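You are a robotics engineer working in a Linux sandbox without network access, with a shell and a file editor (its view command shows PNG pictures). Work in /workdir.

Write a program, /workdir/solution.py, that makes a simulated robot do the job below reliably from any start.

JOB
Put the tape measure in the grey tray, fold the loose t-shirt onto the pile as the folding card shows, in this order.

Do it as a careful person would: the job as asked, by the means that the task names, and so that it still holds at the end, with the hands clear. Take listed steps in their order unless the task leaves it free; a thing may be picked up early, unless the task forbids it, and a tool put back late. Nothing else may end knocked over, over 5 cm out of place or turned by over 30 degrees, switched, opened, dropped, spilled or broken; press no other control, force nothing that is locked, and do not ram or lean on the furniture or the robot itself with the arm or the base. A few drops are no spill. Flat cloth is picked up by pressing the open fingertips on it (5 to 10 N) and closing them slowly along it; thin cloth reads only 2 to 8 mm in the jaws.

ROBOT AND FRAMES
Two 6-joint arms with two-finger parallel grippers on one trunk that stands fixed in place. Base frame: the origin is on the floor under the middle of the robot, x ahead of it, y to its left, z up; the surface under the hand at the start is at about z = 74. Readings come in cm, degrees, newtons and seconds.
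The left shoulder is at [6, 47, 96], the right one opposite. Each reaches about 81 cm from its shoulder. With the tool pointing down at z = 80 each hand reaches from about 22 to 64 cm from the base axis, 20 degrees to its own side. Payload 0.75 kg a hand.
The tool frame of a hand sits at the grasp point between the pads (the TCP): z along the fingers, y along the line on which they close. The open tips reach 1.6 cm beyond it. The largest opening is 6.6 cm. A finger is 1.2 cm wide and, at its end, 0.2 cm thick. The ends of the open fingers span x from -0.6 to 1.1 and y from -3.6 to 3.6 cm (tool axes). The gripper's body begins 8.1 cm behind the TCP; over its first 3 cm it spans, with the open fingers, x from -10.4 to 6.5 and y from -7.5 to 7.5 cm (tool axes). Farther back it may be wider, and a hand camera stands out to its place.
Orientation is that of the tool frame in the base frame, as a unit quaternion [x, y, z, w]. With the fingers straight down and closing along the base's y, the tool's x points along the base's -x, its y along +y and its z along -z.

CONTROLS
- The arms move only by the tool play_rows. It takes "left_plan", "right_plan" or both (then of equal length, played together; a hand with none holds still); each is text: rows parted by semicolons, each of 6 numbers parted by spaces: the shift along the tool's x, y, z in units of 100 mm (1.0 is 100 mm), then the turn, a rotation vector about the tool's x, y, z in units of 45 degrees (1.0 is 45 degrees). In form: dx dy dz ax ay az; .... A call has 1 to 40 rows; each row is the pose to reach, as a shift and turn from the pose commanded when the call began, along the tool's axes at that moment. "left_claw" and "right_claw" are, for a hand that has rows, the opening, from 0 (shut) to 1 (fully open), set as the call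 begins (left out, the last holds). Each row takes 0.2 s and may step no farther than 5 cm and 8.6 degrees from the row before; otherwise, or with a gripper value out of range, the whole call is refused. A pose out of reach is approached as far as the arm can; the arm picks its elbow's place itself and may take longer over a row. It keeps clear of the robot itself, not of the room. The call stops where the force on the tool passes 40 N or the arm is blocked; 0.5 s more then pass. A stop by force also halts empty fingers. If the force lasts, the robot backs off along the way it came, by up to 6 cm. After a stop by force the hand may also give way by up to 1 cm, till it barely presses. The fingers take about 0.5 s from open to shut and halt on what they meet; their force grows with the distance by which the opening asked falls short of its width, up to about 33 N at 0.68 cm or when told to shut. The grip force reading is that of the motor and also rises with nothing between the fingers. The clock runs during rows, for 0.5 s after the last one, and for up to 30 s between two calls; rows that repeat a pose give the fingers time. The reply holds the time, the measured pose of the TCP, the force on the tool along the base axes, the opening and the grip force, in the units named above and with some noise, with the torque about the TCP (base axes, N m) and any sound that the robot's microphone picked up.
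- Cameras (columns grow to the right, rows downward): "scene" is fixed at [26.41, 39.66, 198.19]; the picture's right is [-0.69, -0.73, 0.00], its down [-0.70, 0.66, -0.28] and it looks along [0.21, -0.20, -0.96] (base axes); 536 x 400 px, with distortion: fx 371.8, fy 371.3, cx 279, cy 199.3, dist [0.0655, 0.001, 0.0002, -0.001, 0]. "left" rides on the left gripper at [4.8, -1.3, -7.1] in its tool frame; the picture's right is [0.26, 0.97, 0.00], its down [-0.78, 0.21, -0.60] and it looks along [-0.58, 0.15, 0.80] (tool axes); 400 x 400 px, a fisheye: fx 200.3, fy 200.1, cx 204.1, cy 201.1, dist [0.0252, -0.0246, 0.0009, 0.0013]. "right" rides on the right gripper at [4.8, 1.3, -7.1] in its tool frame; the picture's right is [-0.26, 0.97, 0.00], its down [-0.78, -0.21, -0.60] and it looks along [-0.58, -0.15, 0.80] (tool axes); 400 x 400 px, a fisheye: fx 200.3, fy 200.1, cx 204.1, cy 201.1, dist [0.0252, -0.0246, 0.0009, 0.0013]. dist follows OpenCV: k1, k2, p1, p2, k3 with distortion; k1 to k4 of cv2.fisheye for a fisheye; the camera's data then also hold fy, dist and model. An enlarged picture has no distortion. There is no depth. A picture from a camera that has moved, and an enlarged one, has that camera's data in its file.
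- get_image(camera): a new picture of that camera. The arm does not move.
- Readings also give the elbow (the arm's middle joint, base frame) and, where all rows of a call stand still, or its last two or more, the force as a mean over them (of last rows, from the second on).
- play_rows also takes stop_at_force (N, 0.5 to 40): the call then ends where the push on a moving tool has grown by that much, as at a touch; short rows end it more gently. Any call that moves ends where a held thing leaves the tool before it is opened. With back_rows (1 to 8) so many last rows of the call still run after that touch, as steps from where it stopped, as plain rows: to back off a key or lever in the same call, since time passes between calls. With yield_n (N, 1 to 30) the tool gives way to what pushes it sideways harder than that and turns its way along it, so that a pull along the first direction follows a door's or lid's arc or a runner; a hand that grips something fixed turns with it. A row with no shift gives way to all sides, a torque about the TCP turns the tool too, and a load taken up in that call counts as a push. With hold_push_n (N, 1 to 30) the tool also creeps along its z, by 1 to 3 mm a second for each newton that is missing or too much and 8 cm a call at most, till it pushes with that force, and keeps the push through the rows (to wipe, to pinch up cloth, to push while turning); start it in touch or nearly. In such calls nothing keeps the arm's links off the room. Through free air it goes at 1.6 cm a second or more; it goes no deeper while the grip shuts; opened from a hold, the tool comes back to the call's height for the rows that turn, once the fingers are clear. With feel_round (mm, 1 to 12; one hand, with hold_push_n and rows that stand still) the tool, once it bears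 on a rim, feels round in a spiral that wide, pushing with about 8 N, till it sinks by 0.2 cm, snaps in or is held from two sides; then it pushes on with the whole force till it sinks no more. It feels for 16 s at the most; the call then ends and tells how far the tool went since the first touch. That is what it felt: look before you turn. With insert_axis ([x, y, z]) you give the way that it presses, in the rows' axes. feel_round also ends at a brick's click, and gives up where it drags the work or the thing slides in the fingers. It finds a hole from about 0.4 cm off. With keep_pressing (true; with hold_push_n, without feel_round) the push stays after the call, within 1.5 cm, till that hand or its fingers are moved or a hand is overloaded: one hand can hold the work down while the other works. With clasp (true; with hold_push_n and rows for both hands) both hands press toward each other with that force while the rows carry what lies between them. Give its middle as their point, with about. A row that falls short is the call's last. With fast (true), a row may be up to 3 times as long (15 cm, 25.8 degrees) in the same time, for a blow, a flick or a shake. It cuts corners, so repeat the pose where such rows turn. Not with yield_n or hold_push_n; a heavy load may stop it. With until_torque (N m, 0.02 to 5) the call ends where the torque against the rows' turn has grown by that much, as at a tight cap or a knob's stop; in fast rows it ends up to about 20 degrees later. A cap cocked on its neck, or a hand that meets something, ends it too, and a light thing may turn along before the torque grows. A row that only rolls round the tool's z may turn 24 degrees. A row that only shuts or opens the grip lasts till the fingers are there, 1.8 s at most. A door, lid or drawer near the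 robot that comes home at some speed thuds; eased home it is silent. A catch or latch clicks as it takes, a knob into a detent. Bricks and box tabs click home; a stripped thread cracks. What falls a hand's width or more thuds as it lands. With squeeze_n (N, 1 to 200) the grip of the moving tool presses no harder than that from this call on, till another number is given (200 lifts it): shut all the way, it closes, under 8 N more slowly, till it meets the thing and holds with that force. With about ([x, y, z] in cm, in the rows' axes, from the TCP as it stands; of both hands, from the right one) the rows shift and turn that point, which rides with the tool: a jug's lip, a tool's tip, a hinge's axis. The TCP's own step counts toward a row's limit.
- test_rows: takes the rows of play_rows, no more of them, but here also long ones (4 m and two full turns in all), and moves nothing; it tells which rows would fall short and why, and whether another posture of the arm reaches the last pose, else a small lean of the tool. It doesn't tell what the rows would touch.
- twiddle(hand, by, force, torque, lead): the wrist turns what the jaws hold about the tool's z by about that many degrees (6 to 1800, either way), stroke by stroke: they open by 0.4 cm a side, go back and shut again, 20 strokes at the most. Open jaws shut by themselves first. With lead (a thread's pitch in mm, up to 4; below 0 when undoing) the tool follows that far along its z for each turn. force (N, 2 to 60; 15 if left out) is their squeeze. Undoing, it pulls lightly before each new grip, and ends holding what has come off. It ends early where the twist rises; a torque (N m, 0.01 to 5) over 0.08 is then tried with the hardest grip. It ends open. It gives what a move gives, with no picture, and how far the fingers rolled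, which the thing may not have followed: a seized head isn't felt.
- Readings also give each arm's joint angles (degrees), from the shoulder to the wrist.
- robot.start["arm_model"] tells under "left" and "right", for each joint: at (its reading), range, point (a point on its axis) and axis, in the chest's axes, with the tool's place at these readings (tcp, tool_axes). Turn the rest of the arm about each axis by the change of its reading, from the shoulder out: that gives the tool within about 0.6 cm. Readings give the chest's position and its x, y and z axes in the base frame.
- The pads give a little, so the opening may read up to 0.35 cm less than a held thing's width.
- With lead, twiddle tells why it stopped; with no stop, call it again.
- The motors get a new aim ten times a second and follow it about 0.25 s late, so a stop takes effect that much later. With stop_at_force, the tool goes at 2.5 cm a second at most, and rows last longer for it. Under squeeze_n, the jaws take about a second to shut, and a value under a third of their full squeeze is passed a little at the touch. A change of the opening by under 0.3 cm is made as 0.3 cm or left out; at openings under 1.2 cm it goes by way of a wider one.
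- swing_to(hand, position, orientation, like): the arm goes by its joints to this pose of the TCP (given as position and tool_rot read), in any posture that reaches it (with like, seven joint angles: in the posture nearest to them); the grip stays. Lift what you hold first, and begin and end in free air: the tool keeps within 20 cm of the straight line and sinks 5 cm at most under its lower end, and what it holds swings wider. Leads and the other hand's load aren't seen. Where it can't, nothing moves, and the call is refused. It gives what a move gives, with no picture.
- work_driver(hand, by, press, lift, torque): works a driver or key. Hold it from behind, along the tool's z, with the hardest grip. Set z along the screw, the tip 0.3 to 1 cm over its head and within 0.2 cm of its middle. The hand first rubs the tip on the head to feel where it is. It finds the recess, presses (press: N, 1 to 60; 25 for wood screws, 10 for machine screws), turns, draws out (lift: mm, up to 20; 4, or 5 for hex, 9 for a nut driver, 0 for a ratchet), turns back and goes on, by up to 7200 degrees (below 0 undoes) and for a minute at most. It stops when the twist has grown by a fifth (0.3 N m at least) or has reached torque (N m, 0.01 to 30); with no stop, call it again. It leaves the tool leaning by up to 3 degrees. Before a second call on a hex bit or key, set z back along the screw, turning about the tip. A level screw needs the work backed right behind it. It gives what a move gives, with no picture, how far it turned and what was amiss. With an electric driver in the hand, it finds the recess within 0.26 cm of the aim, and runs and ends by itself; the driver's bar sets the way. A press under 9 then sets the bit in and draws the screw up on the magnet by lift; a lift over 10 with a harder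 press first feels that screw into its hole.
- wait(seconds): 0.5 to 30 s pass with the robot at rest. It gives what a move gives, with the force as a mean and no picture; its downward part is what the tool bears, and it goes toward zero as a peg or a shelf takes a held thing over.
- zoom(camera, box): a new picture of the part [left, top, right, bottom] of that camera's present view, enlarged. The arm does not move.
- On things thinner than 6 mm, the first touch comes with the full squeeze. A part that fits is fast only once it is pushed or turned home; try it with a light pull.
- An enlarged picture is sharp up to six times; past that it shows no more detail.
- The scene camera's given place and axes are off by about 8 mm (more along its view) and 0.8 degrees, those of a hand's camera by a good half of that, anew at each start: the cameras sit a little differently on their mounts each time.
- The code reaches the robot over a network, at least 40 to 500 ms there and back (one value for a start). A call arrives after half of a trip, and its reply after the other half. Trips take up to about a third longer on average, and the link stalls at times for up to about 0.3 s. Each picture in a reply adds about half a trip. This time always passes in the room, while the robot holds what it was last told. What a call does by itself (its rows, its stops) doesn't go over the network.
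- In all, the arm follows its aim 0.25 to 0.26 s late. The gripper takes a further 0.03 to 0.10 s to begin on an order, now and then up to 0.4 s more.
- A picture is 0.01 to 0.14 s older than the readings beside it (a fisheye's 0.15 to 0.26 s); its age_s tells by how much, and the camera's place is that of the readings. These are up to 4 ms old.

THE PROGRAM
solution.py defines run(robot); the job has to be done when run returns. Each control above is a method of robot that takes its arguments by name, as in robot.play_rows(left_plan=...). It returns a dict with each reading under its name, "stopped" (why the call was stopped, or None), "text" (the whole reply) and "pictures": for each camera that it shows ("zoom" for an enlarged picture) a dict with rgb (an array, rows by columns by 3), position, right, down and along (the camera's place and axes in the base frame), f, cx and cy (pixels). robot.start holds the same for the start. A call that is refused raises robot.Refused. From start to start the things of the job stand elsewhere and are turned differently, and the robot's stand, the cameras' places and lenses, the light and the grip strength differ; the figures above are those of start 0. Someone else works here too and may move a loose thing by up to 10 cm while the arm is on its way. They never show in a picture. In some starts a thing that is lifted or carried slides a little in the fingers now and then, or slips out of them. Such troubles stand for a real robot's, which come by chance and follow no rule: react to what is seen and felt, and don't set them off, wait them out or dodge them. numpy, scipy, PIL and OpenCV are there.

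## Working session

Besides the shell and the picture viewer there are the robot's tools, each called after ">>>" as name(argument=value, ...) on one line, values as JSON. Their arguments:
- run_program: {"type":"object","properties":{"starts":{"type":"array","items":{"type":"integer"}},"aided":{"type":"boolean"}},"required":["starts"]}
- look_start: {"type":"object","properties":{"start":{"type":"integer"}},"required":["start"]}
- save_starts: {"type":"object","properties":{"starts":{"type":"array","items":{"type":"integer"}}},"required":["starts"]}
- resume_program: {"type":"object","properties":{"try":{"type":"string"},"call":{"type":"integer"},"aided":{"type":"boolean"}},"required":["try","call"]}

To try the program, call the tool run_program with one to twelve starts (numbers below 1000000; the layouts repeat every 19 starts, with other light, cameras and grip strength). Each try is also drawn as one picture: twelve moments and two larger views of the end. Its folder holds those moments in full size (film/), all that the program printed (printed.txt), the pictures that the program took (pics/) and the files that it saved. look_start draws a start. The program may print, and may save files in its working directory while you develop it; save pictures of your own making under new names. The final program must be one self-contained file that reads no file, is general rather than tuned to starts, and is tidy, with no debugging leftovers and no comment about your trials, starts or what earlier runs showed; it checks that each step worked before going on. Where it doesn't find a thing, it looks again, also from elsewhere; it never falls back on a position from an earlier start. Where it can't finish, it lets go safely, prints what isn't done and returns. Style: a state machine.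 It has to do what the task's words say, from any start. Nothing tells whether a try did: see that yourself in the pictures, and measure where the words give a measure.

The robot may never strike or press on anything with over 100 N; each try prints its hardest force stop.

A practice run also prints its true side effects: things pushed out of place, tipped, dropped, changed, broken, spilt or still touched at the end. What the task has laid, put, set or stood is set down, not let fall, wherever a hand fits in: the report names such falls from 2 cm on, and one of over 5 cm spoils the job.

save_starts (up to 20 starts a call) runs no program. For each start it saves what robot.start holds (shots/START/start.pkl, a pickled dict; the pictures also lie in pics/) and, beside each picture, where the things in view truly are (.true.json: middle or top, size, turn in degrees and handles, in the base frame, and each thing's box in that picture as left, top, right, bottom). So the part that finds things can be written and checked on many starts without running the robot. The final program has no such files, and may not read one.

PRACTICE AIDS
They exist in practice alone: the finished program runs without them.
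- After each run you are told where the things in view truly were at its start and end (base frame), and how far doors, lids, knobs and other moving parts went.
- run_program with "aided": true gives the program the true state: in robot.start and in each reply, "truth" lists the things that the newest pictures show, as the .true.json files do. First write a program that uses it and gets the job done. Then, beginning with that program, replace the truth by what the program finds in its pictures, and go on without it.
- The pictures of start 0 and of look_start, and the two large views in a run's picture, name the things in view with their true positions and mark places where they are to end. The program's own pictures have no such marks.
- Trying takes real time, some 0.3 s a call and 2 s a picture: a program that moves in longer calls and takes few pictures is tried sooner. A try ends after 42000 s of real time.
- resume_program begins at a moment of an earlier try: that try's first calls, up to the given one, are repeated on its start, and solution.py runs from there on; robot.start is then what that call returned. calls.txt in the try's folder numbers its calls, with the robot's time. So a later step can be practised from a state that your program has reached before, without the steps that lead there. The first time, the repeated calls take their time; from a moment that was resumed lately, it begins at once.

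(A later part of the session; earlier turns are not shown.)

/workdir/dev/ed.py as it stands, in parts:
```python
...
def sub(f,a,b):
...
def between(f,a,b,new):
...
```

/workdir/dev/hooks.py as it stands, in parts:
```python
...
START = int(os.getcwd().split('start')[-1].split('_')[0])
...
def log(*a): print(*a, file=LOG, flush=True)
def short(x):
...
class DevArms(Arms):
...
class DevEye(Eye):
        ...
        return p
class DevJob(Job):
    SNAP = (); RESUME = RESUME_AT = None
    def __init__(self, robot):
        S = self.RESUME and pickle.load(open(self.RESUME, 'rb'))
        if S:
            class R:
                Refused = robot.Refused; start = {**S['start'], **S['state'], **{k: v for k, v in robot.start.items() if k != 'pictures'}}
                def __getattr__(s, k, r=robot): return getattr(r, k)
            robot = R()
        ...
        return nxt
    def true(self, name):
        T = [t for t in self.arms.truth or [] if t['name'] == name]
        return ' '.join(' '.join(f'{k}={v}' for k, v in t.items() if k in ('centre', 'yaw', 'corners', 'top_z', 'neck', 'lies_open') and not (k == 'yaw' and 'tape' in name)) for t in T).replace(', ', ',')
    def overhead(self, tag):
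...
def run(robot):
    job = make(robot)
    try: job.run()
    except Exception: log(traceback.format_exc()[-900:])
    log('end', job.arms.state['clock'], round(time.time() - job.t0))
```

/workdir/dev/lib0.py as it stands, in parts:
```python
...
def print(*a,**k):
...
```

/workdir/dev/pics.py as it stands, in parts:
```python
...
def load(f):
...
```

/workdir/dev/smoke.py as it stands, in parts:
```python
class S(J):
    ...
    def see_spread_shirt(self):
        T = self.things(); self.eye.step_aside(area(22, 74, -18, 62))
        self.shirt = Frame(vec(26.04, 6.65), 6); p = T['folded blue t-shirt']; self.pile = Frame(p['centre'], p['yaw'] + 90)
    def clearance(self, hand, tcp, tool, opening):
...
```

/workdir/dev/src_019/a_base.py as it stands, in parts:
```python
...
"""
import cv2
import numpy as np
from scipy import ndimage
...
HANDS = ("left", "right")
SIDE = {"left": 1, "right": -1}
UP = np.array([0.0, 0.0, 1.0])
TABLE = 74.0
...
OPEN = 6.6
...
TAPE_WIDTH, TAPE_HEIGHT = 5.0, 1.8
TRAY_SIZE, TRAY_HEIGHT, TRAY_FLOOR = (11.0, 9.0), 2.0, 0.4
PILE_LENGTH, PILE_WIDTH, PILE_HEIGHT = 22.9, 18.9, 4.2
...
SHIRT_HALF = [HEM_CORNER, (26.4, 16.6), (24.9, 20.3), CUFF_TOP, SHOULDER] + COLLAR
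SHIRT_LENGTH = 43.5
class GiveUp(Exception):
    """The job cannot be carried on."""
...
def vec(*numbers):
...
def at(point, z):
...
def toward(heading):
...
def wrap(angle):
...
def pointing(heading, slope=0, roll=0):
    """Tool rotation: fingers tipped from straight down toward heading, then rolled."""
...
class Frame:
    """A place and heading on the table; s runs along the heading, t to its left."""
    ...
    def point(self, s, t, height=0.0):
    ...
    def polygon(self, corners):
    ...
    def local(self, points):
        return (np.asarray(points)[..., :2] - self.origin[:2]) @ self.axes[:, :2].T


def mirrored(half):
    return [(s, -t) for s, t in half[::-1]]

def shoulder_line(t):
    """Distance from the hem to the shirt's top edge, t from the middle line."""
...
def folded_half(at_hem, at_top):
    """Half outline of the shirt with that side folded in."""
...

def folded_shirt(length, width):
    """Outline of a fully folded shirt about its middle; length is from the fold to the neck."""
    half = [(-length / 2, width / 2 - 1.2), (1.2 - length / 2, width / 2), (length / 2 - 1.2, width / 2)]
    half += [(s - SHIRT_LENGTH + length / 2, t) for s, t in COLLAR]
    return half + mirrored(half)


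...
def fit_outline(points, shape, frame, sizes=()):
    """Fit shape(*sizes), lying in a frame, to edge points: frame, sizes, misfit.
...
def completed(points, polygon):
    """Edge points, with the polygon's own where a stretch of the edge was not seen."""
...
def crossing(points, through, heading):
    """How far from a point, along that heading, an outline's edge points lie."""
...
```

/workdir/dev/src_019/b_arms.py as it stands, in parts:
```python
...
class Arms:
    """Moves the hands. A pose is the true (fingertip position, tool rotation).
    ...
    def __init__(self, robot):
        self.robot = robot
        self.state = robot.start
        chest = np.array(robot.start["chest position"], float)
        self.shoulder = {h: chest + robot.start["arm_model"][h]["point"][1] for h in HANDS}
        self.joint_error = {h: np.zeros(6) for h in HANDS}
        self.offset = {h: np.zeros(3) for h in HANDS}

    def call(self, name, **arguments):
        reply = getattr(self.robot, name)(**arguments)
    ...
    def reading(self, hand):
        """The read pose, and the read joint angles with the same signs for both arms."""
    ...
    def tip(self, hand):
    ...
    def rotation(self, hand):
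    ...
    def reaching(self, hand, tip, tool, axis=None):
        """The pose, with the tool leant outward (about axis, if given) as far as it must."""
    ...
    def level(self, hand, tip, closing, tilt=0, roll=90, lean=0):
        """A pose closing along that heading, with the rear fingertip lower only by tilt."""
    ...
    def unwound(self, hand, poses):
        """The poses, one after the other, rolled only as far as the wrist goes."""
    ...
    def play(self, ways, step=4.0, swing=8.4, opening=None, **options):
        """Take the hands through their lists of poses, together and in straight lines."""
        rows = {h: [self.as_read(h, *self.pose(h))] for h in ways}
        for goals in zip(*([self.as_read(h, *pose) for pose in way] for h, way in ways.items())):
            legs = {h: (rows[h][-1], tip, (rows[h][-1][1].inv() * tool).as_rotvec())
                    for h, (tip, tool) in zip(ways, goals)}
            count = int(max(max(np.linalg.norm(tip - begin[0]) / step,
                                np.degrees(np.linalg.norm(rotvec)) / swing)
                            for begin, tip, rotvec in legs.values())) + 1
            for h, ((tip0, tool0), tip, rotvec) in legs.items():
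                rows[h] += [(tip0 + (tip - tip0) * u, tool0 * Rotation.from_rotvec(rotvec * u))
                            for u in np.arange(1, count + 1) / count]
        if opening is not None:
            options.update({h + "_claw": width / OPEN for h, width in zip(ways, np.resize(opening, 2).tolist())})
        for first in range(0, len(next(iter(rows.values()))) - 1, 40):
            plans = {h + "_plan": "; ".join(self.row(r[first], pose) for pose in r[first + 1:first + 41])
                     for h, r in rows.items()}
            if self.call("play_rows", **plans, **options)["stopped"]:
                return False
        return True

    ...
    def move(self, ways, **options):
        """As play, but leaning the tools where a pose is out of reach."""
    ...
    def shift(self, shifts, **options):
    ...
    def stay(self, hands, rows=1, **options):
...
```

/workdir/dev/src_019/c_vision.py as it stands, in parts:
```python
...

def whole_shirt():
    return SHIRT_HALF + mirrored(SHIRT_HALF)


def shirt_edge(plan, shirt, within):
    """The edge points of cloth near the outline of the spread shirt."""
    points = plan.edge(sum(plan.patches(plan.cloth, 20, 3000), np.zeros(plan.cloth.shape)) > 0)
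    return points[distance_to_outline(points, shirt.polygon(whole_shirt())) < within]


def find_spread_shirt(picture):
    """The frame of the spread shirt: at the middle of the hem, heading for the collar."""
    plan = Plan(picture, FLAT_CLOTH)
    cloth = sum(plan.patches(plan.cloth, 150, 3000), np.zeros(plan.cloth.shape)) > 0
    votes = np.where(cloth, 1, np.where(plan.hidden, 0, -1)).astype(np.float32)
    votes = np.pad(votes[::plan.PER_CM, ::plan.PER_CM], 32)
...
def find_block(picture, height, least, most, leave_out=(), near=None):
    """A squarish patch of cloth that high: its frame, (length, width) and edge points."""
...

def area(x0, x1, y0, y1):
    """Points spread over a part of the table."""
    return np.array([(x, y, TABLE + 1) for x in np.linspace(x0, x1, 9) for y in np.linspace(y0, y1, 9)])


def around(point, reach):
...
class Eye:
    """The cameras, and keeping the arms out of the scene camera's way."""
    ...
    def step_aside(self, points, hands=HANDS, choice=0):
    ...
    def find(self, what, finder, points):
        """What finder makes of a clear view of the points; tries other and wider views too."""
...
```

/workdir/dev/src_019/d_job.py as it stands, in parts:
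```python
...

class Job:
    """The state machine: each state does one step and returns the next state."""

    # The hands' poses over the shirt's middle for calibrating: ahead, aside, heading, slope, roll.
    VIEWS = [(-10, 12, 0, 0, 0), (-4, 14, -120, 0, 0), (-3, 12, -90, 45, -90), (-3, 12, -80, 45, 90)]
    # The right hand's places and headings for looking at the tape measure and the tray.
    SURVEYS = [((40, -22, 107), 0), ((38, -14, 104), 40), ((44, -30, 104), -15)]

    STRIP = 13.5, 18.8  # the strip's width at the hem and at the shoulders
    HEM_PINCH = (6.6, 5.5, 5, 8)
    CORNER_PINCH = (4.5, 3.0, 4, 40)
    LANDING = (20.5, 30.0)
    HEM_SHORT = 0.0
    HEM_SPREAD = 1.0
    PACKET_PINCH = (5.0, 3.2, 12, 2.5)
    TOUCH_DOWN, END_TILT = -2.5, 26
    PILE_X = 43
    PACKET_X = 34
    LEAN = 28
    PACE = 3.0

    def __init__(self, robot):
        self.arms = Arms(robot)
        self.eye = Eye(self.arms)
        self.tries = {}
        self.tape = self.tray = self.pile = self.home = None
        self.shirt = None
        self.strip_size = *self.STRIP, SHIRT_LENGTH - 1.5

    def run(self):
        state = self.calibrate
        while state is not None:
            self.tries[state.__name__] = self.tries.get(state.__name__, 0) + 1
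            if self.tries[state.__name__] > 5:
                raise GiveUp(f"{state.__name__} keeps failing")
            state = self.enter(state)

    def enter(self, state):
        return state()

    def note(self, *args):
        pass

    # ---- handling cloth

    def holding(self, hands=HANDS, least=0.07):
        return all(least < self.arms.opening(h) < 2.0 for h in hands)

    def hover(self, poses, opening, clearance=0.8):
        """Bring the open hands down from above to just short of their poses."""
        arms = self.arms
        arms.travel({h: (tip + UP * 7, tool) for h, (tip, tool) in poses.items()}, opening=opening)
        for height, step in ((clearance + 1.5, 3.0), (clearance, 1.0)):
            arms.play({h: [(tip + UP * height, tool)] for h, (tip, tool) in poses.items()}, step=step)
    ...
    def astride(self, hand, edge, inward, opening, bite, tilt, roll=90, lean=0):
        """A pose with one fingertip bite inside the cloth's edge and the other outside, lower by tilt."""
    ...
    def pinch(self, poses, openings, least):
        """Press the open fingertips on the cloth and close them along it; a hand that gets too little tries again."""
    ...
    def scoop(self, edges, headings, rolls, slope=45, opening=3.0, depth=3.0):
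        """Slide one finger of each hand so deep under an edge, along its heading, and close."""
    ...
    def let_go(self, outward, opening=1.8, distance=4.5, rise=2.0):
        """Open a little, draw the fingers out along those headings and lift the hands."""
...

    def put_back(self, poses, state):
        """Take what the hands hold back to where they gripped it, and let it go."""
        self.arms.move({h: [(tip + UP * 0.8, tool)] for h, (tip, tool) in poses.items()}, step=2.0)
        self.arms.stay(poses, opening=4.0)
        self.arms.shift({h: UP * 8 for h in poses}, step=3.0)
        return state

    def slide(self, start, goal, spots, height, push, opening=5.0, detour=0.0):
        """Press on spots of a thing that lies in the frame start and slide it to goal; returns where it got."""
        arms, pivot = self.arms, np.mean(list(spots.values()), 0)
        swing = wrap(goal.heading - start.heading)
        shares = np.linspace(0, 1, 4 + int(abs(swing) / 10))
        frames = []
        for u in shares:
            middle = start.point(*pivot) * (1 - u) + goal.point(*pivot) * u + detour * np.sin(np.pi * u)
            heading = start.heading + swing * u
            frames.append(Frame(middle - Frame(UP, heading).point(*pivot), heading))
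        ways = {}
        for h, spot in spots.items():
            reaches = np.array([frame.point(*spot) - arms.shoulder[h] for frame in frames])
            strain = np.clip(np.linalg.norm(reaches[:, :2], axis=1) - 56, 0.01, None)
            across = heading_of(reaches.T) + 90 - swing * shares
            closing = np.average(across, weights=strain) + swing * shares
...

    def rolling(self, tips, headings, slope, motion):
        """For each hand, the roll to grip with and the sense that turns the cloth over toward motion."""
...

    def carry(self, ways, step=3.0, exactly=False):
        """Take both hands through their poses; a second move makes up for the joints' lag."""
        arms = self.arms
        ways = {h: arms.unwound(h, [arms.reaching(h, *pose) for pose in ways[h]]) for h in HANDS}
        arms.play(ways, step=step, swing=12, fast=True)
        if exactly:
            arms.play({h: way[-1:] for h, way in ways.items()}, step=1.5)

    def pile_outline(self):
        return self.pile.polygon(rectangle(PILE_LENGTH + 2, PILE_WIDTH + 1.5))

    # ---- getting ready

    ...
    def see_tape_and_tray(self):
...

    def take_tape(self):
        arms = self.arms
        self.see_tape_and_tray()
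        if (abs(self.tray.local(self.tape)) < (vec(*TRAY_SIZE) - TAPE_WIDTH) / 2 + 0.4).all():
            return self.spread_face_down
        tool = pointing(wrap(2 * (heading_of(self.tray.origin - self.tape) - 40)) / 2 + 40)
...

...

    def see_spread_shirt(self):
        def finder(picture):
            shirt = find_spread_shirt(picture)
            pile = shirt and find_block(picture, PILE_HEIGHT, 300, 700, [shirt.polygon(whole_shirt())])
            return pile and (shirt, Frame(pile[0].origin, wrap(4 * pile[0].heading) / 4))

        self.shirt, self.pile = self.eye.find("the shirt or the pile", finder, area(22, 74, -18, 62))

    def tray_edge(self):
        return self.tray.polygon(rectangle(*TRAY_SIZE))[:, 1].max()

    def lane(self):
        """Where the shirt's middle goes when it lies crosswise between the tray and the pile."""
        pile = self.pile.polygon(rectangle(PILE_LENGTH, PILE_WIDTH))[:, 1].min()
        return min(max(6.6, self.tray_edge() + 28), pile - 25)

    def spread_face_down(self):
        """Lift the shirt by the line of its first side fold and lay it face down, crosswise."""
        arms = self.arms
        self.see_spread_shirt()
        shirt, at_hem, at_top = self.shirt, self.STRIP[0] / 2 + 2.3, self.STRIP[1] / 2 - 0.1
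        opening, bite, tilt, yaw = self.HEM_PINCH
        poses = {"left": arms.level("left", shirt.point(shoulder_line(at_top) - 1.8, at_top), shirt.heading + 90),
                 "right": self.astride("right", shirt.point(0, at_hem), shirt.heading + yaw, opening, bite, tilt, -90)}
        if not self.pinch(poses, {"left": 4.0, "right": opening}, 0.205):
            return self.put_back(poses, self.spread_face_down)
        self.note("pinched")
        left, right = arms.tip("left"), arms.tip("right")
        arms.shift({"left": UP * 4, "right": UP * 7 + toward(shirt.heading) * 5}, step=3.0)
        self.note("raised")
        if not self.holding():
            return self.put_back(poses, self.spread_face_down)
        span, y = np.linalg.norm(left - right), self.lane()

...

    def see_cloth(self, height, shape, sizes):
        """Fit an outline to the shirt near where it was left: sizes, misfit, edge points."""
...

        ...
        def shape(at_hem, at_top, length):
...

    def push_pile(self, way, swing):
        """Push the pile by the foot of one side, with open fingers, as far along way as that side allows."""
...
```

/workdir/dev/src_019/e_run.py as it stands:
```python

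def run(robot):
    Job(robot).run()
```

```bash
cd /workdir; cat > /tmp/e.py <<'E'
exec(open('dev/ed.py').read())
# ---- base
sub(A,'''import cv2
import numpy as np''','''from collections import Counter

import cv2
import numpy as np''')
sub(A,'''        return (np.asarray(points)[..., :2] - self.origin[:2]) @ self.axes[:, :2].T
''','''        return (np.asarray(points)[..., :2] - self.origin[:2]) @ self.axes[:, :2].T

    def is_near(self, other, distance, angle):
        return abs(self.origin - other.origin).max() < distance and abs(wrap(self.heading - other.heading)) < angle
''')
sub(A,'''def folded_shirt(length, width):''','''def whole_shirt():
    return SHIRT_HALF + mirrored(SHIRT_HALF)


def one_side_in(at_hem, at_top):
    return SHIRT_HALF + mirrored(folded_half(at_hem, at_top))


def strip(at_hem, at_top, length):
    """Outline of the shirt with both sides folded in, that wide at the hem and at the top."""
    half = [(s * length / SHIRT_LENGTH, t) for s, t in folded_half(at_hem / 2, at_top / 2)]
    return half + mirrored(half)


def packet(length, width):''')
sub(C,'''def whole_shirt():
    return SHIRT_HALF + mirrored(SHIRT_HALF)


''','')
sub(C,'''def area(x0, x1, y0, y1):''','''class Cloth(Frame):
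    """The shirt in one of its forms: where it lies, its outline shape(*sizes) and its thickness."""

    def __init__(self, frame, shape, sizes, thickness, edge=None):
        super().__init__(frame.origin, frame.heading)
        self.shape, self.sizes, self.thickness, self.edge = shape, vec(*sizes), thickness, edge

    def outline(self):
        return self.polygon(self.shape(*self.sizes))

    def moved(self, frame):
        return Cloth(frame, self.shape, self.sizes, self.thickness)

    def found_in(self, picture, leave_out):
        """The shirt as the picture shows it, if it lies about here and has this form."""
        block = find_block(picture, self.thickness, 250, 2000, leave_out, self.outline().mean(0))
        if block is None:
            return None
        frame, sizes, misfit = fit_outline(block[2], self.shape, self, self.sizes)
        if misfit > 2.4 or (abs(sizes - self.sizes) > 4.5).any():
            return None
        edge = completed(frame.local(block[2]), np.array(self.shape(*sizes)))
        return Cloth(frame, self.shape, sizes, self.thickness, edge)


def area(x0, x1, y0, y1):''')
# ---- arms
sub(B,'''        self.offset = {h: np.zeros(3) for h in HANDS}
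''','''        self.offset = {h: np.zeros(3) for h in HANDS}
        self.shut = dict.fromkeys(HANDS, False)
''')
sub(B,'''            options.update({h + "_claw": width / OPEN for h, width in zip(ways, np.resize(opening, 2).tolist())})
''','''            for h, width in zip(ways, np.resize(opening, 2).tolist()):
                options[h + "_claw"], self.shut[h] = width / OPEN, width == 0
''')
# ---- job
between(D,'class Job:','    # ---- handling cloth','''class Job:
    """The state machine: each state does one step and returns the next state."""

    # The hands' poses over the shirt's middle for calibrating: ahead, aside, heading, slope, roll.
    VIEWS = [(-10, 12, 0, 0, 0), (-4, 14, -120, 0, 0), (-3, 12, -90, 45, -90), (-3, 12, -80, 45, 90)]
    # The right hand's places and headings for looking at the tape measure and the tray.
    SURVEYS = [((40, -22, 107), 0), ((38, -14, 104), 40), ((44, -30, 104), -15)]

    # The strip is narrower at the hem than at the shoulders, so that the hem stays hidden in the end.
    STRIP_WIDTHS = 13.5, 18.3
    STRIP_PLACE = Frame(vec(64.3, -0.5), 180)
    # Cloth that the near side's fold takes up, at the sleeve and at the hem.
    SLACK = {"left": 2.4, "right": 1.9}
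    # The hem is drawn wider by so much a side, and laid so far short of the neck.
    HEM_SPREAD, HEM_SHORT = 1.5, 0.5
    # The hands take the packet's fold so far inside its corners, and lean apart by so much.
    PACKET_INSET, LEAN = 3.5, 28

    def __init__(self, robot):
        self.arms = Arms(robot)
        self.eye = Eye(self.arms)
        self.tries = Counter()
        self.undone = {"tape": "the tape measure is not in the tray",
                       "shirt": "the t-shirt does not lie neatly folded on the pile"}
        self.tape = self.tray = None
        self.pile = self.home = None  # where the pile is, and where it belongs
        self.shirt = self.expected = None  # the shirt as last seen, and as the last step should have left it
        self.aim = self.grip_aside = self.approach = None  # for laying the packet on the pile

    def run(self):
        state = self.calibrate
        while state is not None:
            try:
                state = self.enter(state)
            except (GiveUp, self.arms.robot.Refused) as reason:
                print(f"Stopped in {state.__name__}: {reason}")
                state = None if self.tries["set_down"] > 1 else self.set_down
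        print("Not done: " + "; ".join(self.undone.values()) if self.undone else "Done.")

    def enter(self, state):
        self.tries[state.__name__] += 1
        if self.tries[state.__name__] > 6 and state != self.inspect_shirt:
            raise GiveUp("it keeps failing")
        return state()

''')
between(D,'    def carry(self, ways, step=3.0','    def pile_outline','''    def carry(self, ways, step=3.0, exactly=False):
        """Take both hands through their poses; a second move makes up for the joints' lag."""
        arms = self.arms
        ways = {h: arms.unwound(h, [arms.reaching(h, *pose) for pose in ways[h]]) for h in HANDS}
        if not arms.play(ways, step=step, swing=12, fast=True):
            gaps = sum(np.linalg.norm([tip - arms.tip(h) for tip, _ in ways[h]], axis=1) for h in HANDS)
            if not arms.play({h: way[gaps.argmin():] for h, way in ways.items()}, step=2.0):
                raise GiveUp("the hands are held up")
        if exactly:
            arms.play({h: way[-1:] for h, way in ways.items()}, step=1.5)

''')
sub(D,'''(vec(*TRAY_SIZE) - TAPE_WIDTH) / 2 + 0.4).all():
            return self.spread_face_down''','''XXX''')
sub(D,'''        self.see_tape_and_tray()
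        if (abs(self.tray.local(self.tape)) < XXX''','''        if self.tape_is_in_tray():
            del self.undone["tape"]
            return self.spread_face_down''')
sub(D,'''    def take_tape(self):''','''    def tape_is_in_tray(self):
        self.see_tape_and_tray()
        return (abs(self.tray.local(self.tape)) < (vec(*TRAY_SIZE) - TAPE_WIDTH) / 2 + 0.4).all()

    def take_tape(self):''')
between(D,'    def see_spread_shirt(self):','    def tray_edge','''    def see_spread_shirt(self):
        def finder(picture):
            shirt = find_spread_shirt(picture)
            pile = shirt and find_block(picture, PILE_HEIGHT, 300, 700, [shirt.polygon(whole_shirt())])
            return pile and (Cloth(shirt, whole_shirt, (), 0.6), Frame(pile[0].origin, wrap(4 * pile[0].heading) / 4))

        self.shirt, self.pile = self.eye.find("the shirt or the pile", finder, area(22, 74, -18, 62))

    def see_shirt(self, guess):
        (x0, y0), (x1, y1) = guess.outline().min(0) - 4, guess.outline().max(0) + 4
        self.shirt = self.eye.find("the shirt, lying as it should,",
                                   lambda picture: guess.found_in(picture, [self.pile_outline()]), area(x0, x1, y0, y1))
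        self.note("seen", self.shirt.origin, self.shirt.heading, self.shirt.sizes)

    def inspect_shirt(self):
        """See whether the last step has worked; the shirt's form and place decide the next one."""
        try:
            self.see_shirt(self.expected)
        except GiveUp:
            self.see_shirt(self.shirt)
        shirt = self.shirt
        if shirt.shape is whole_shirt:
            return self.spread_face_down
        if shirt.shape is one_side_in:
            return self.fold_near_side
        if shirt.shape is strip:
            placed = shirt.is_near(self.STRIP_PLACE, 1.8 + 0.3 * self.tries["swing_strip"], 12)
            return self.fold_hem if placed else self.swing_strip
        placed = shirt.is_near(self.packet_place(), 1.8 + 0.3 * self.tries["shift_packet"], 10)
        return self.fetch_pile if placed else self.shift_packet

''')
between(D,'    def spread_face_down(self):','    def push_pile','''    def packet_place(self):
        return Frame(vec(34, max(self.tray_edge() + 13, -7.5)), 180)

    def spread_face_down(self):
        """Lift the shirt by the line of its first side fold and lay it crosswise, face down with that side in."""
        arms = self.arms
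        self.see_spread_shirt()
        shirt, at_hem, at_top = self.shirt, self.STRIP_WIDTHS[0] / 2 + 2.3, self.STRIP_WIDTHS[1] / 2 - 0.1
        self.expected = shirt
        poses = {"left": arms.level("left", shirt.point(shoulder_line(at_top) - 1.8, at_top), shirt.heading + 90),
                 "right": self.astride("right", shirt.point(0, at_hem), shirt.heading + 8, OPEN, 5.5, 5, -90)}
        if not self.pinch(poses, {"left": 4.0, "right": OPEN}, 0.205):
            return self.put_back(poses)
        self.note("pinched")
        left, right = arms.tip("left"), arms.tip("right")
        arms.shift({"left": UP * 4, "right": UP * 7 + toward(shirt.heading) * 5}, step=3.0)
        if not self.holding():
            return self.put_back(poses)
        span, y = np.linalg.norm(left - right), self.lane()

        def carry(*stations, step):
            self.carry({h: [(at(place + toward(heading) * SIDE[h] * span / 2, TABLE + height),
                             pointing(heading) if h == "left" else pointing(heading, slope, -90))
                            for place, height, heading, slope in stations] for h in HANDS}, step)

        carry(((left + right) / 2 + vec(-3, -4, 0), 17, shirt.heading + 6, 20), (vec(38, y + 4, 0), 33, 40, 30),
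              (vec(28, y, 0), 39, 78, 35), (vec(20.5, y, 0), 39, 90, 35), step=4.5)
        carry(*[(vec(x, y, 0), height, 90, 35) for x, height in
                ((21, 31), (31, 29.5), (41, 22), (55, 10), (59, 4.5), (63, 2.5))], step=3.2)
        self.note("laid")
        self.let_go({"left": 60, "right": -90}, 2.0, 3.0, 3.0)
        self.expected = Cloth(Frame(vec(58, y - 21.5), 92), one_side_in, vec(*self.STRIP_WIDTHS) / 2, 1.2)
        return self.inspect_shirt

    def fold_near_side(self):
        """Fold the other side in, by its cuff and its corner of the hem."""
        shirt = self.expected = self.shirt

        def corner(outward):
            reach = shirt.edge @ outward
            return shirt.edge[reach > reach.max() - 0.3].mean(0)

        opening, slants = 4.5, {"left": 0, "right": 40}
        headings = {"left": shirt.heading - 158, "right": shirt.heading}
        edges = {"left": shirt.point(*corner((0.25, 0.97)) + (1.5, -2.4)),
                 "right": shirt.point(*corner((-0.7, 0.7)) + (0, -0.4))}
        rolls, senses = self.rolling(edges, headings, 40, shirt.heading - 90)
        poses = {h: self.astride(h, edges[h], headings[h] - slants[h], opening, bite, tilt, rolls[h])
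                 for h, bite, tilt in (("left", 2.4, 2), ("right", 3.0, 4))}
        if not self.pinch(poses, dict.fromkeys(HANDS, opening), 0.15):
            return self.put_back(poses)
        grips, inward = {h: shirt.local(poses[h][0]) for h in HANDS}, {"left": 0.5, "right": 3.0}
        self.note("pinched", grips)
        self.carry({h: [(shirt.point(*grips[h] - (0, inward[h] * share), height),
                         pointing(headings[h], slope, rolls[h] + senses[h] * slants[h]))
                        for share, height, slope in ((0.35, 3.5, 15), (1, 5, 40))] for h in HANDS}, step=2.0)
        if not self.holding():
            return self.put_back(poses)
        ways = {h: [] for h in HANDS}
        for h, (s, t) in grips.items():
            width, beyond = (np.interp(s, (0, SHIRT_LENGTH), ends) for ends in (self.STRIP_WIDTHS, shirt.sizes))
            crease = np.clip(width - beyond, width / 2 - 1.2, width / 2 + 1.2) + self.SLACK[h]
            radius = t - crease
            for u in np.arange(2, 9) / 8:
                height = max(0.75 * radius * np.sin(np.pi * u), 5.0 - 2.6 * u)
                reach = min(crease + radius * np.cos(np.pi * u), t - inward[h])
                heading = headings[h] + u * wrap(shirt.heading + 90 + 90 * SIDE[h] - headings[h])
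                ways[h].append((shirt.point(s, reach, height),
                                pointing(heading, 40, rolls[h] + senses[h] * (slants[h] + (172 - slants[h]) * u))))
        self.carry(ways)
        self.note("folded")
        self.let_go({"left": shirt.heading, "right": shirt.heading + 180})
        self.expected = Cloth(shirt, strip, (*self.STRIP_WIDTHS, SHIRT_LENGTH - 1.5), 2.0)
        return self.inspect_shirt

    def swing_strip(self):
        """Turn the strip so that it lies between the hands with the collar nearest."""
        spots, detour = {"left": (29, -4.5), "right": (10, 3.5)}, vec(0, self.lane() - 3.6, 0)
        if self.shirt.is_near(self.STRIP_PLACE, 10, 45):
            detour *= 0
        self.expected = self.shirt.moved(self.slide(self.shirt, self.STRIP_PLACE, spots, 0.8, 4, detour=detour))
        return self.inspect_shirt

    def fold_hem(self):
        """Take the hem by its corners and fold it up to the collar."""
        arms = self.arms
        shirt = self.expected = self.shirt
        edges = {h: shirt.point(3.5, -SIDE[h] * crossing(shirt.edge, (3.5, 0), -90 * SIDE[h])) for h in HANDS}
        headings = {h: shirt.heading - 180 - 70 * SIDE[h] for h in HANDS}
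        rolls, senses = self.rolling(edges, headings, 45, shirt.heading)
        gripped = self.scoop(edges, headings, rolls)
        self.note("scooped")
        grips = {h: shirt.local(arms.tip(h)) + (0, -SIDE[h] * self.HEM_SPREAD) for h in HANDS}
        if gripped:
            arms.move({h: [(shirt.point(*grips[h], 4), arms.rotation(h))] for h in HANDS}, step=2.0)
        if not (gripped and self.holding()):
            arms.move({h: [(shirt.point(*grips[h], 2), arms.rotation(h))] for h in HANDS}, step=2.0)
            self.let_go({h: headings[h] + 180 for h in HANDS}, 3.0)
            return self.inspect_shirt
        length, ways = shirt.sizes[2], {h: [] for h in HANDS}
        for h, (s, t) in grips.items():
            way = length - self.HEM_SHORT - 2 * s
            for share, height, slope, roll in ((0.13, 7.5, 48, 25), (0.3, 13, 56, 55), (0.5, 16, 60, 90),
                                               (0.72, 14.5, 58, 120), (0.89, 9.5, 52, 152), (1, 4.2, 48, 178)):
                heading = headings[h] - SIDE[h] * 40 * share
                ways[h].append((shirt.point(s + way * share, t, height),
                                pointing(heading, slope, rolls[h] + senses[h] * roll)))
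        self.carry(ways, exactly=True)
        self.note("folded")
        self.let_go({h: shirt.heading - 110 * SIDE[h] for h in HANDS})
        self.expected = Cloth(Frame(shirt.point(length - 10.4, 0), shirt.heading), packet, (20.5, 18.5), 3.0)
        return self.inspect_shirt

    def shift_packet(self):
        """Slide the folded shirt aside, to make room for the pile."""
        reached = self.slide(self.shirt, self.packet_place(), {"right": (-4, 0)}, 1.2, 5, OPEN)
        self.expected = self.shirt.moved(reached)
        return self.inspect_shirt

    # ---- the pile

    def see_pile(self, height=PILE_HEIGHT, leave_out=()):
        """Look for the pile near where it was left."""
        near = self.pile.origin
        frame, size, points = self.eye.find(
            "the pile", lambda picture: find_block(picture, height, 300, 900, leave_out, near), around(near, 19))
        heading = self.pile.heading + wrap(4 * (frame.heading - self.pile.heading)) / 4
        self.pile, size, _ = fit_outline(points, packet, Frame(frame.origin, heading), (21.5, 19))
        self.note("pile", self.pile.origin, self.pile.heading, size)

    def fetch_pile(self):
        """Slide the pile next to the folded shirt, where both hands reach it."""
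        beside = self.shirt.polygon(packet(21.5, 19.5))
        self.see_pile(leave_out=[beside])
        self.home = self.home or self.pile
        goal = Frame(vec(43, beside[:, 1].max() + 15), -15)
        if self.pile.is_near(goal, 1.6 + 0.2 * self.tries["fetch_pile"], 10):
            return self.lift_packet
        self.undone["pile"] = "the pile is not back in its place"
        self.pile = self.slide(self.pile, goal, {"left": (1, 0)}, PILE_HEIGHT, 9, OPEN)
        return self.fetch_pile

    def carry_packet(self, stations, step, exactly=False):
        """Take the packet's fold through stations: (frame, s, height, the hands' slope)."""
        self.carry({h: [self.arms.level(h, frame.point(s, -SIDE[h] * self.grip_aside, height), frame.heading,
                                        slope, -90 * SIDE[h], -self.LEAN)
                        for frame, s, height, slope in stations] for h in HANDS}, step, exactly)

    def lift_packet(self):
        """Take the folded shirt by its fold; hanging from there, it can be laid down the other way up."""
        self.see_shirt(self.shirt)
        shirt = self.expected = self.shirt
        sides = [crossing(shirt.edge, (3 - shirt.sizes[0] / 2, 0), heading) for heading in (90, -90)]
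        middle, self.grip_aside = (sides[0] - sides[1]) / 2, np.mean(sides) - self.PACKET_INSET
        end = -np.mean([crossing(shirt.edge, (0, middle + side * self.grip_aside), 180) for side in (-1, 1)])
        fold, opening, tilt = Frame(shirt.point(end, middle), shirt.heading), 5.0, 12
        poses = {h: self.astride(h, fold.point(0, -SIDE[h] * self.grip_aside), fold.heading, opening, 3.2, tilt,
                                 -90 * SIDE[h], -self.LEAN) for h in HANDS}
        if not self.pinch(poses, dict.fromkeys(HANDS, opening), 0.25):
            return self.put_back(poses)
        self.note("pinched", end, self.grip_aside)
        self.carry_packet([(fold, 2.5, 4, tilt), (fold, 5, 8, tilt / 3)], 2.6)
        if not self.holding():
            return self.put_back(poses)
        self.approach = [(fold, 9, 16, 0), (fold, 10, PILE_HEIGHT + shirt.sizes[0] + 3.5, 0)]
        self.aim = Frame(self.pile.point(1.9 - shirt.sizes[0] / 2, 0), self.pile.heading + 180)
        return self.lay_packet

    def lay_packet(self):
        """Draw the hanging shirt onto the pile, collar first; if it lies askew, peel it off to lay it anew."""
        length = self.shirt.sizes[0]
        stations = [(self.aim, -(length + 0.6) * back, PILE_HEIGHT + length + 0.5 - (length - 1.7) * down, -26 * max(down, 0))
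                    for back, down in ((1, -0.13), (0.97, 0.02), (0.65, 0.17), (0.35, 0.42), (0.12, 0.75), (0, 1))]
        self.carry_packet(self.approach + stations, 5.0, exactly=True)
        self.note("laid")
        askew = self.see_askew()
        if askew is not None and abs(askew) > 2.5 and self.tries["lay_packet"] < 3 and self.holding():
            self.approach = stations[-2::-1]
            self.aim = Frame(self.aim.origin, self.aim.heading - askew)
            return self.lay_packet
        self.let_go(dict.fromkeys(HANDS, self.aim.heading), 3.0, 3.0, 1.8)
        return self.check_stack

    def see_askew(self):
        return None

    def check_stack(self):
        del self.undone["shirt"]
        return self.return_pile

    def return_pile(self):
        self.see_pile(PILE_HEIGHT + 3.5)
        way, swing = self.pile.local(self.home.origin), wrap(self.home.heading - self.pile.heading)
        if np.linalg.norm(way) < 2.2 and abs(swing) < 15:
            self.undone.pop("pile", None)
            return self.finish
        self.push_pile(way, swing)
        return self.return_pile

''')
s=open(D).read()
s+='''
    # ---- ending

    def finish(self):
        """Check that the tape measure is still in the tray, and take the hands clear of everything."""
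        if not self.tape_is_in_tray():
            self.undone["tape"] = "the tape measure is not in the tray"
        self.eye.step_aside(area(22, 74, -40, 62))

    def set_down(self):
        """The job cannot go on: lower what the hands hold, let go, and see to the pile."""
        arms = self.arms
        hands = [h for h in HANDS if arms.shut[h]]
        for _ in range(3):
            if hands and max(arms.tip(h)[2] for h in hands) > TABLE + 2.5:
                arms.move({h: [(at(arms.tip(h), TABLE + 1.5), arms.rotation(h))] for h in hands},
                          step=1.0, stop_at_force=12)
        arms.stay(HANDS, opening=OPEN)
        arms.shift({h: UP * max(TABLE + 20 - arms.tip(h)[2], 0) for h in HANDS})
        return self.return_pile if "pile" in self.undone and not self.tries["return_pile"] else None
'''
open(D,'w').write(s)
between(D,'    def put_back(self, poses, state):','    def slide','''    def put_back(self, poses):
        """Take what the hands hold back to where they gripped it, and let it go."""
        self.arms.move({h: [(tip + UP * 0.8, tool)] for h, (tip, tool) in poses.items()}, step=2.0)
        self.arms.stay(poses, opening=4.0)
        self.arms.shift({h: UP * 8 for h in poses}, step=3.0)
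        return self.inspect_shirt

''')
E
python3 /tmp/e.py && grep -n "folded_shirt\|self.STRIP\b" src/*.py; sed -n '/^def find_spread_shirt/,/^def find_block/p' src/c_vision.py | head -3; grep -n "strip\b" src/d_job.py | head
```

```text
def find_spread_shirt(picture):
    """The frame of the spread shirt: at the middle of the hem, heading for the collar."""
    plan = Plan(picture, FLAT_CLOTH)
12:    # The strip is narrower at the hem than at the shoulders, so that the hem stays hidden in the end.
272:        if shirt.shape is strip:
273:            placed = shirt.is_near(self.STRIP_PLACE, 1.8 + 0.3 * self.tries["swing_strip"], 12)
274:            return self.fold_hem if placed else self.swing_strip
358:        self.expected = Cloth(shirt, strip, (*self.STRIP_WIDTHS, SHIRT_LENGTH - 1.5), 2.0)
361:    def swing_strip(self):
362:        """Turn the strip so that it lies between the hands with the collar nearest."""
```

```bash
cd /workdir; cat > /tmp/e.py <<'E'
exec(open('dev/ed.py').read())
s=open(D).read()
s=s.replace('def put_back(self, poses):','def put_back(self, poses, state):').replace('''step=3.0)
        return self.inspect_shirt

    def slide''','''step=3.0)
        return state

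    def slide''')
i=s.index('def spread_face_down'); j=s.index('def fold_near_side')
s=s[:i]+s[i:j].replace('self.put_back(poses)','self.put_back(poses, self.spread_face_down)').replace('        self.expected = shirt\n','')+s[j:].replace('self.put_back(poses)','self.put_back(poses, self.inspect_shirt)')
open(D,'w').write(s)
H='dev/hooks.py'
between(H,'class DevJob(Job):','    def true(self','''def enc(x):
    if isinstance(x, Cloth): return dict(C=(x.origin, x.heading, x.shape.__name__, x.sizes, x.thickness, x.edge))
    if isinstance(x, Frame): return dict(F=(x.origin, x.heading))
    return type(x)(map(enc, x)) if isinstance(x, (list, tuple)) else x
def dec(x):
    if isinstance(x, dict) and 'F' in x: return Frame(*x['F'])
    if isinstance(x, dict) and 'C' in x: o, h, f, *r = x['C']; return Cloth(Frame(o, h), globals()[f], *r)
    return type(x)(map(dec, x)) if isinstance(x, (list, tuple)) else x
class DevJob(Job):
    SNAP = (); RESUME = RESUME_AT = None; name = ''
    def __init__(self, robot):
        S = self.RESUME and pickle.load(open(self.RESUME, 'rb'))
        if S:
            class R:
                Refused = robot.Refused; start = {**S['start'], **S['state'], **{k: v for k, v in robot.start.items() if k != 'pictures'}}
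                def __getattr__(s, k, r=robot): return getattr(r, k)
            robot = R()
        self.first = robot.start
        super().__init__(robot); self.arms = DevArms(robot); self.eye = DevEye(self.arms); self.t0 = time.time()
        if S:
            self.arms.joint_error, self.arms.offset, self.eye.mount_error, self.arms.n, self.arms.shut = S['joint_error'], S['offset'], S['mount_error'], S['n'], S['shut']
            for k, v in S['job'].items(): setattr(self, k, dec(v))
            self.calibrate = getattr(self, self.RESUME_AT or S['name'])
    def enter(self, state):
        self.name = state.__name__
        if self.name != 'inspect_shirt':
            self.eye.tag = self.name
            log(f'== {self.name} #{self.arms.n} t={self.arms.state["clock"]} real={time.time() - self.t0:.0f}')
        a, e = self.arms, self.eye
        job = {k: enc(v) for k, v in vars(self).items() if k not in ('arms', 'eye', 'first', 't0', 'calibrate')}
        pickle.dump(dict(name=self.name, job=job, shut=a.shut, joint_error=a.joint_error, offset=a.offset, mount_error=e.mount_error, start=self.first, state={k: v for k, v in a.state.items() if k != 'pictures'}, n=a.n), open(f's{a.n:03d}_{self.name}.pkl', 'wb'))
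        try: nxt = super().enter(state)
        except (GiveUp, self.arms.robot.Refused) as reason: log('  GIVE UP', reason); raise
        if self.name == 'calibrate': log('  joints', short(self.arms.joint_error))
        return nxt
    def hand_shots(self, tag, hands=HANDS):
        a, out = self.arms, {}
        for h in hands:
            r = a.call('get_image', camera=h); out[h] = dict(pic=self.eye.placed(h, r['pictures'][h], a.reading(h)), truth=r.get('truth'), tip=a.tip(h))
        pickle.dump(dict(out, pile=enc(self.pile), aim=enc(self.aim), shirt=enc(self.shirt)), open(f'h_{tag}.pkl', 'wb'))
        return out
''')
sub(H,"log('end',","log('end', job.undone,")
E
python3 /tmp/e.py
cat > dev/build.sh <<'E'
#!/bin/bash
# build.sh [extra files...] : without arguments the final program
cd /workdir
if [ $# = 0 ]; then cat src/a_base.py src/b_arms.py src/c_vision.py src/d_job.py src/e_run.py | grep -v '^ *self\.note(' > solution.py
else cat src/a_base.py src/b_arms.py src/c_vision.py src/d_job.py dev/hooks.py "$@" > solution.py; fi
E
python3 - <<'E'
exec(open('/workdir/dev/ed.py').read())
S='/workdir/dev/smoke.py'
between(S,'    def see_cloth','    def see_pile','''    def see_shirt(self, guess):
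        self.eye.step_aside(area(25, 68, -18, 32))
        P = np.array(guess.shape(*guess.sizes)); pts = np.vstack([np.linspace(a, b, 30) for a, b in zip(P, np.roll(P, -1, 0))])
        self.shirt = Cloth(guess, guess.shape, guess.sizes, guess.thickness, pts)
    def see_askew(self): return 6.0 * (-1) ** START if self.tries['lay_packet'] == 1 else 0
''')
sub(S,"self.shirt = Frame(vec(26.04, 6.65), 6)","self.shirt = Cloth(Frame(vec(26.04, 6.65), 6), whole_shirt, (), .6)")
E
cat > dev/v_20.py <<'E'
#      STRIP_WIDTHS  left slack, HEM_SPREAD, HEM_SHORT, PACKET_INSET
V = {31: ((13.5, 18.3), 2.4, 1.5, 0.5, 3.0), 32: ((13.5, 18.3), 2.4, 1.5, 0.5, 4.0), 33: ((14.2, 18.3), 2.0, 1.5, 0.5, 3.0), 34: ((14.2, 18.3), 2.0, 1.5, 0.5, 4.0),
     35: ((13.5, 17.8), 2.8, 1.5, 0.5, 3.0), 36: ((13.5, 17.8), 2.8, 1.5, 0.5, 4.0), 37: ((13.5, 18.3), 2.0, 2.0, 0.5, 3.0), 38: ((13.5, 18.3), 2.0, 2.0, 0.5, 4.0),
     39: ((14.2, 17.8), 2.4, 2.0, 0.5, 3.0), 40: ((14.2, 17.8), 2.4, 2.0, 0.5, 4.0), 41: ((14.2, 18.3), 2.4, 1.0, 1.2, 3.0), 42: ((14.2, 18.3), 2.4, 1.0, 1.2, 4.0)}
class J(DevJob):
    STRIP_WIDTHS, _s, HEM_SPREAD, HEM_SHORT, PACKET_INSET = V.get(START, V[31])
    SLACK = {'left': _s, 'right': 1.9}
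    def enter(self, state):
        if self.tries[state.__name__] >= (4 if state.__name__ in ('take_tape',) else 99 if state.__name__ == 'inspect_shirt' else 3): raise GiveUp('dev limit')
        return super().enter(state)
    def see_askew(self):
        n = self.tries['lay_packet']; shots = self.hand_shots(f'laid{n}')
        T = [t for h in HANDS for t in shots[h]['truth'] or [] if t['name'] == 'blue t-shirt']
        if not T: log('  no truth'); return None
        s, t = self.pile.local(T[0]['neck']); askew = np.degrees(t / 19.5); log('  neck', vec(s, t), 'top', T[0]['top_z'], 'askew', short(askew))
        if n == 1 and abs(askew) < 2.6:
            self.aim = Frame(self.aim.origin, self.aim.heading + 3 - askew); return 3.0
        return askew if n == 1 else 0
    def check_stack(self):
        self.overhead('stacked'); del self.undone['shirt']; return self.return_pile
    def finish(self): return None
def make(robot): return J(robot)
E
dev/smoke.sh dev/v_20.py 31 14; dev/smoke.sh dev/v_20.py 32 8
```

```text
call 50 fold_near_side left {'singular'}  end [33.3 23.2 80.2] q [ -28.   16.  142. -116.   26.   60.]
call 53 fold_near_side right {'roll2'}  end [ 56.1 -17.6  86.3] q [ 18.  45.  67.  43.  63. 170.]
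call 69 fold_hem left {'roll2'}  end [24.5  5.4 79.3] q [-49.  32. 117. -88.  41. 170.]
call 70 fold_hem left {'roll2'}  end [24.5  5.4 79.3] q [-49.  32. 117. -88.  41. 170.]
call 71 fold_hem left {'roll2'}  end [24.5  5.4 79.3] q [-49.  32. 117. -88.  41. 170.]
call 72 fold_hem left {'roll2'}  end [26.   9.7 88.3] q [-43.  15. 121. -71.  48. 154.]
call 95 lay_packet left {'roll2'}  end [35.5 27.9 81.6] q [-18.  12. 141. -91.  27. 171.]
call 96 lay_packet left {'roll2'}  end [35.6 27.9 81.6] q [-18.  12. 141. -91.  27. 171.]
call 97 lay_packet left {'roll2'}  end [34.8 28.  81.6] q [ -20.   10.  144. -103.   24.  171.]
call 98 lay_packet left {'roll2'}  end [34.8 28.  81.6] q [ -20.   10.  144. -103.   24.  171.]
call 99 lay_packet left {'roll2'}  end [34.8 28.  81.6] q [ -20.   10.  144. -103.   24.  171.]
call 100 lay_packet left {'roll2'}  end [31.7 28.5 90.5] q [-22. -13. 146. -56.  28. 118.]
    clock 191.5
Done.
== finish #111 t=191.5 real=2
end {} 191.5 2
call 95 lay_packet left {'roll2'}  end [35.3 25.6 81.6] q [-23.  13. 140. -95.  25. 171.]
call 96 lay_packet left {'roll2'}  end [35.3 25.6 81.6] q [-23.  13. 140. -95.  25. 171.]
call 97 lay_packet left {'roll2'}  end [35.9 25.4 81.6] q [-21.  14. 137. -85.  29. 171.]
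call 98 lay_packet left {'roll2'}  end [35.9 25.4 81.6] q [-21.  14. 137. -85.  29. 171.]
call 99 lay_packet left {'roll2'}  end [35.9 25.4 81.6] q [-21.  14. 137. -85.  29. 171.]
call 100 lay_packet left {'roll2'}  end [33.  26.5 90.6] q [-21.  -6. 139. -56.  36. 137.]
    clock 192.3
Done.
== finish #111 t=192.3 real=2
end {} 192.3 2
```

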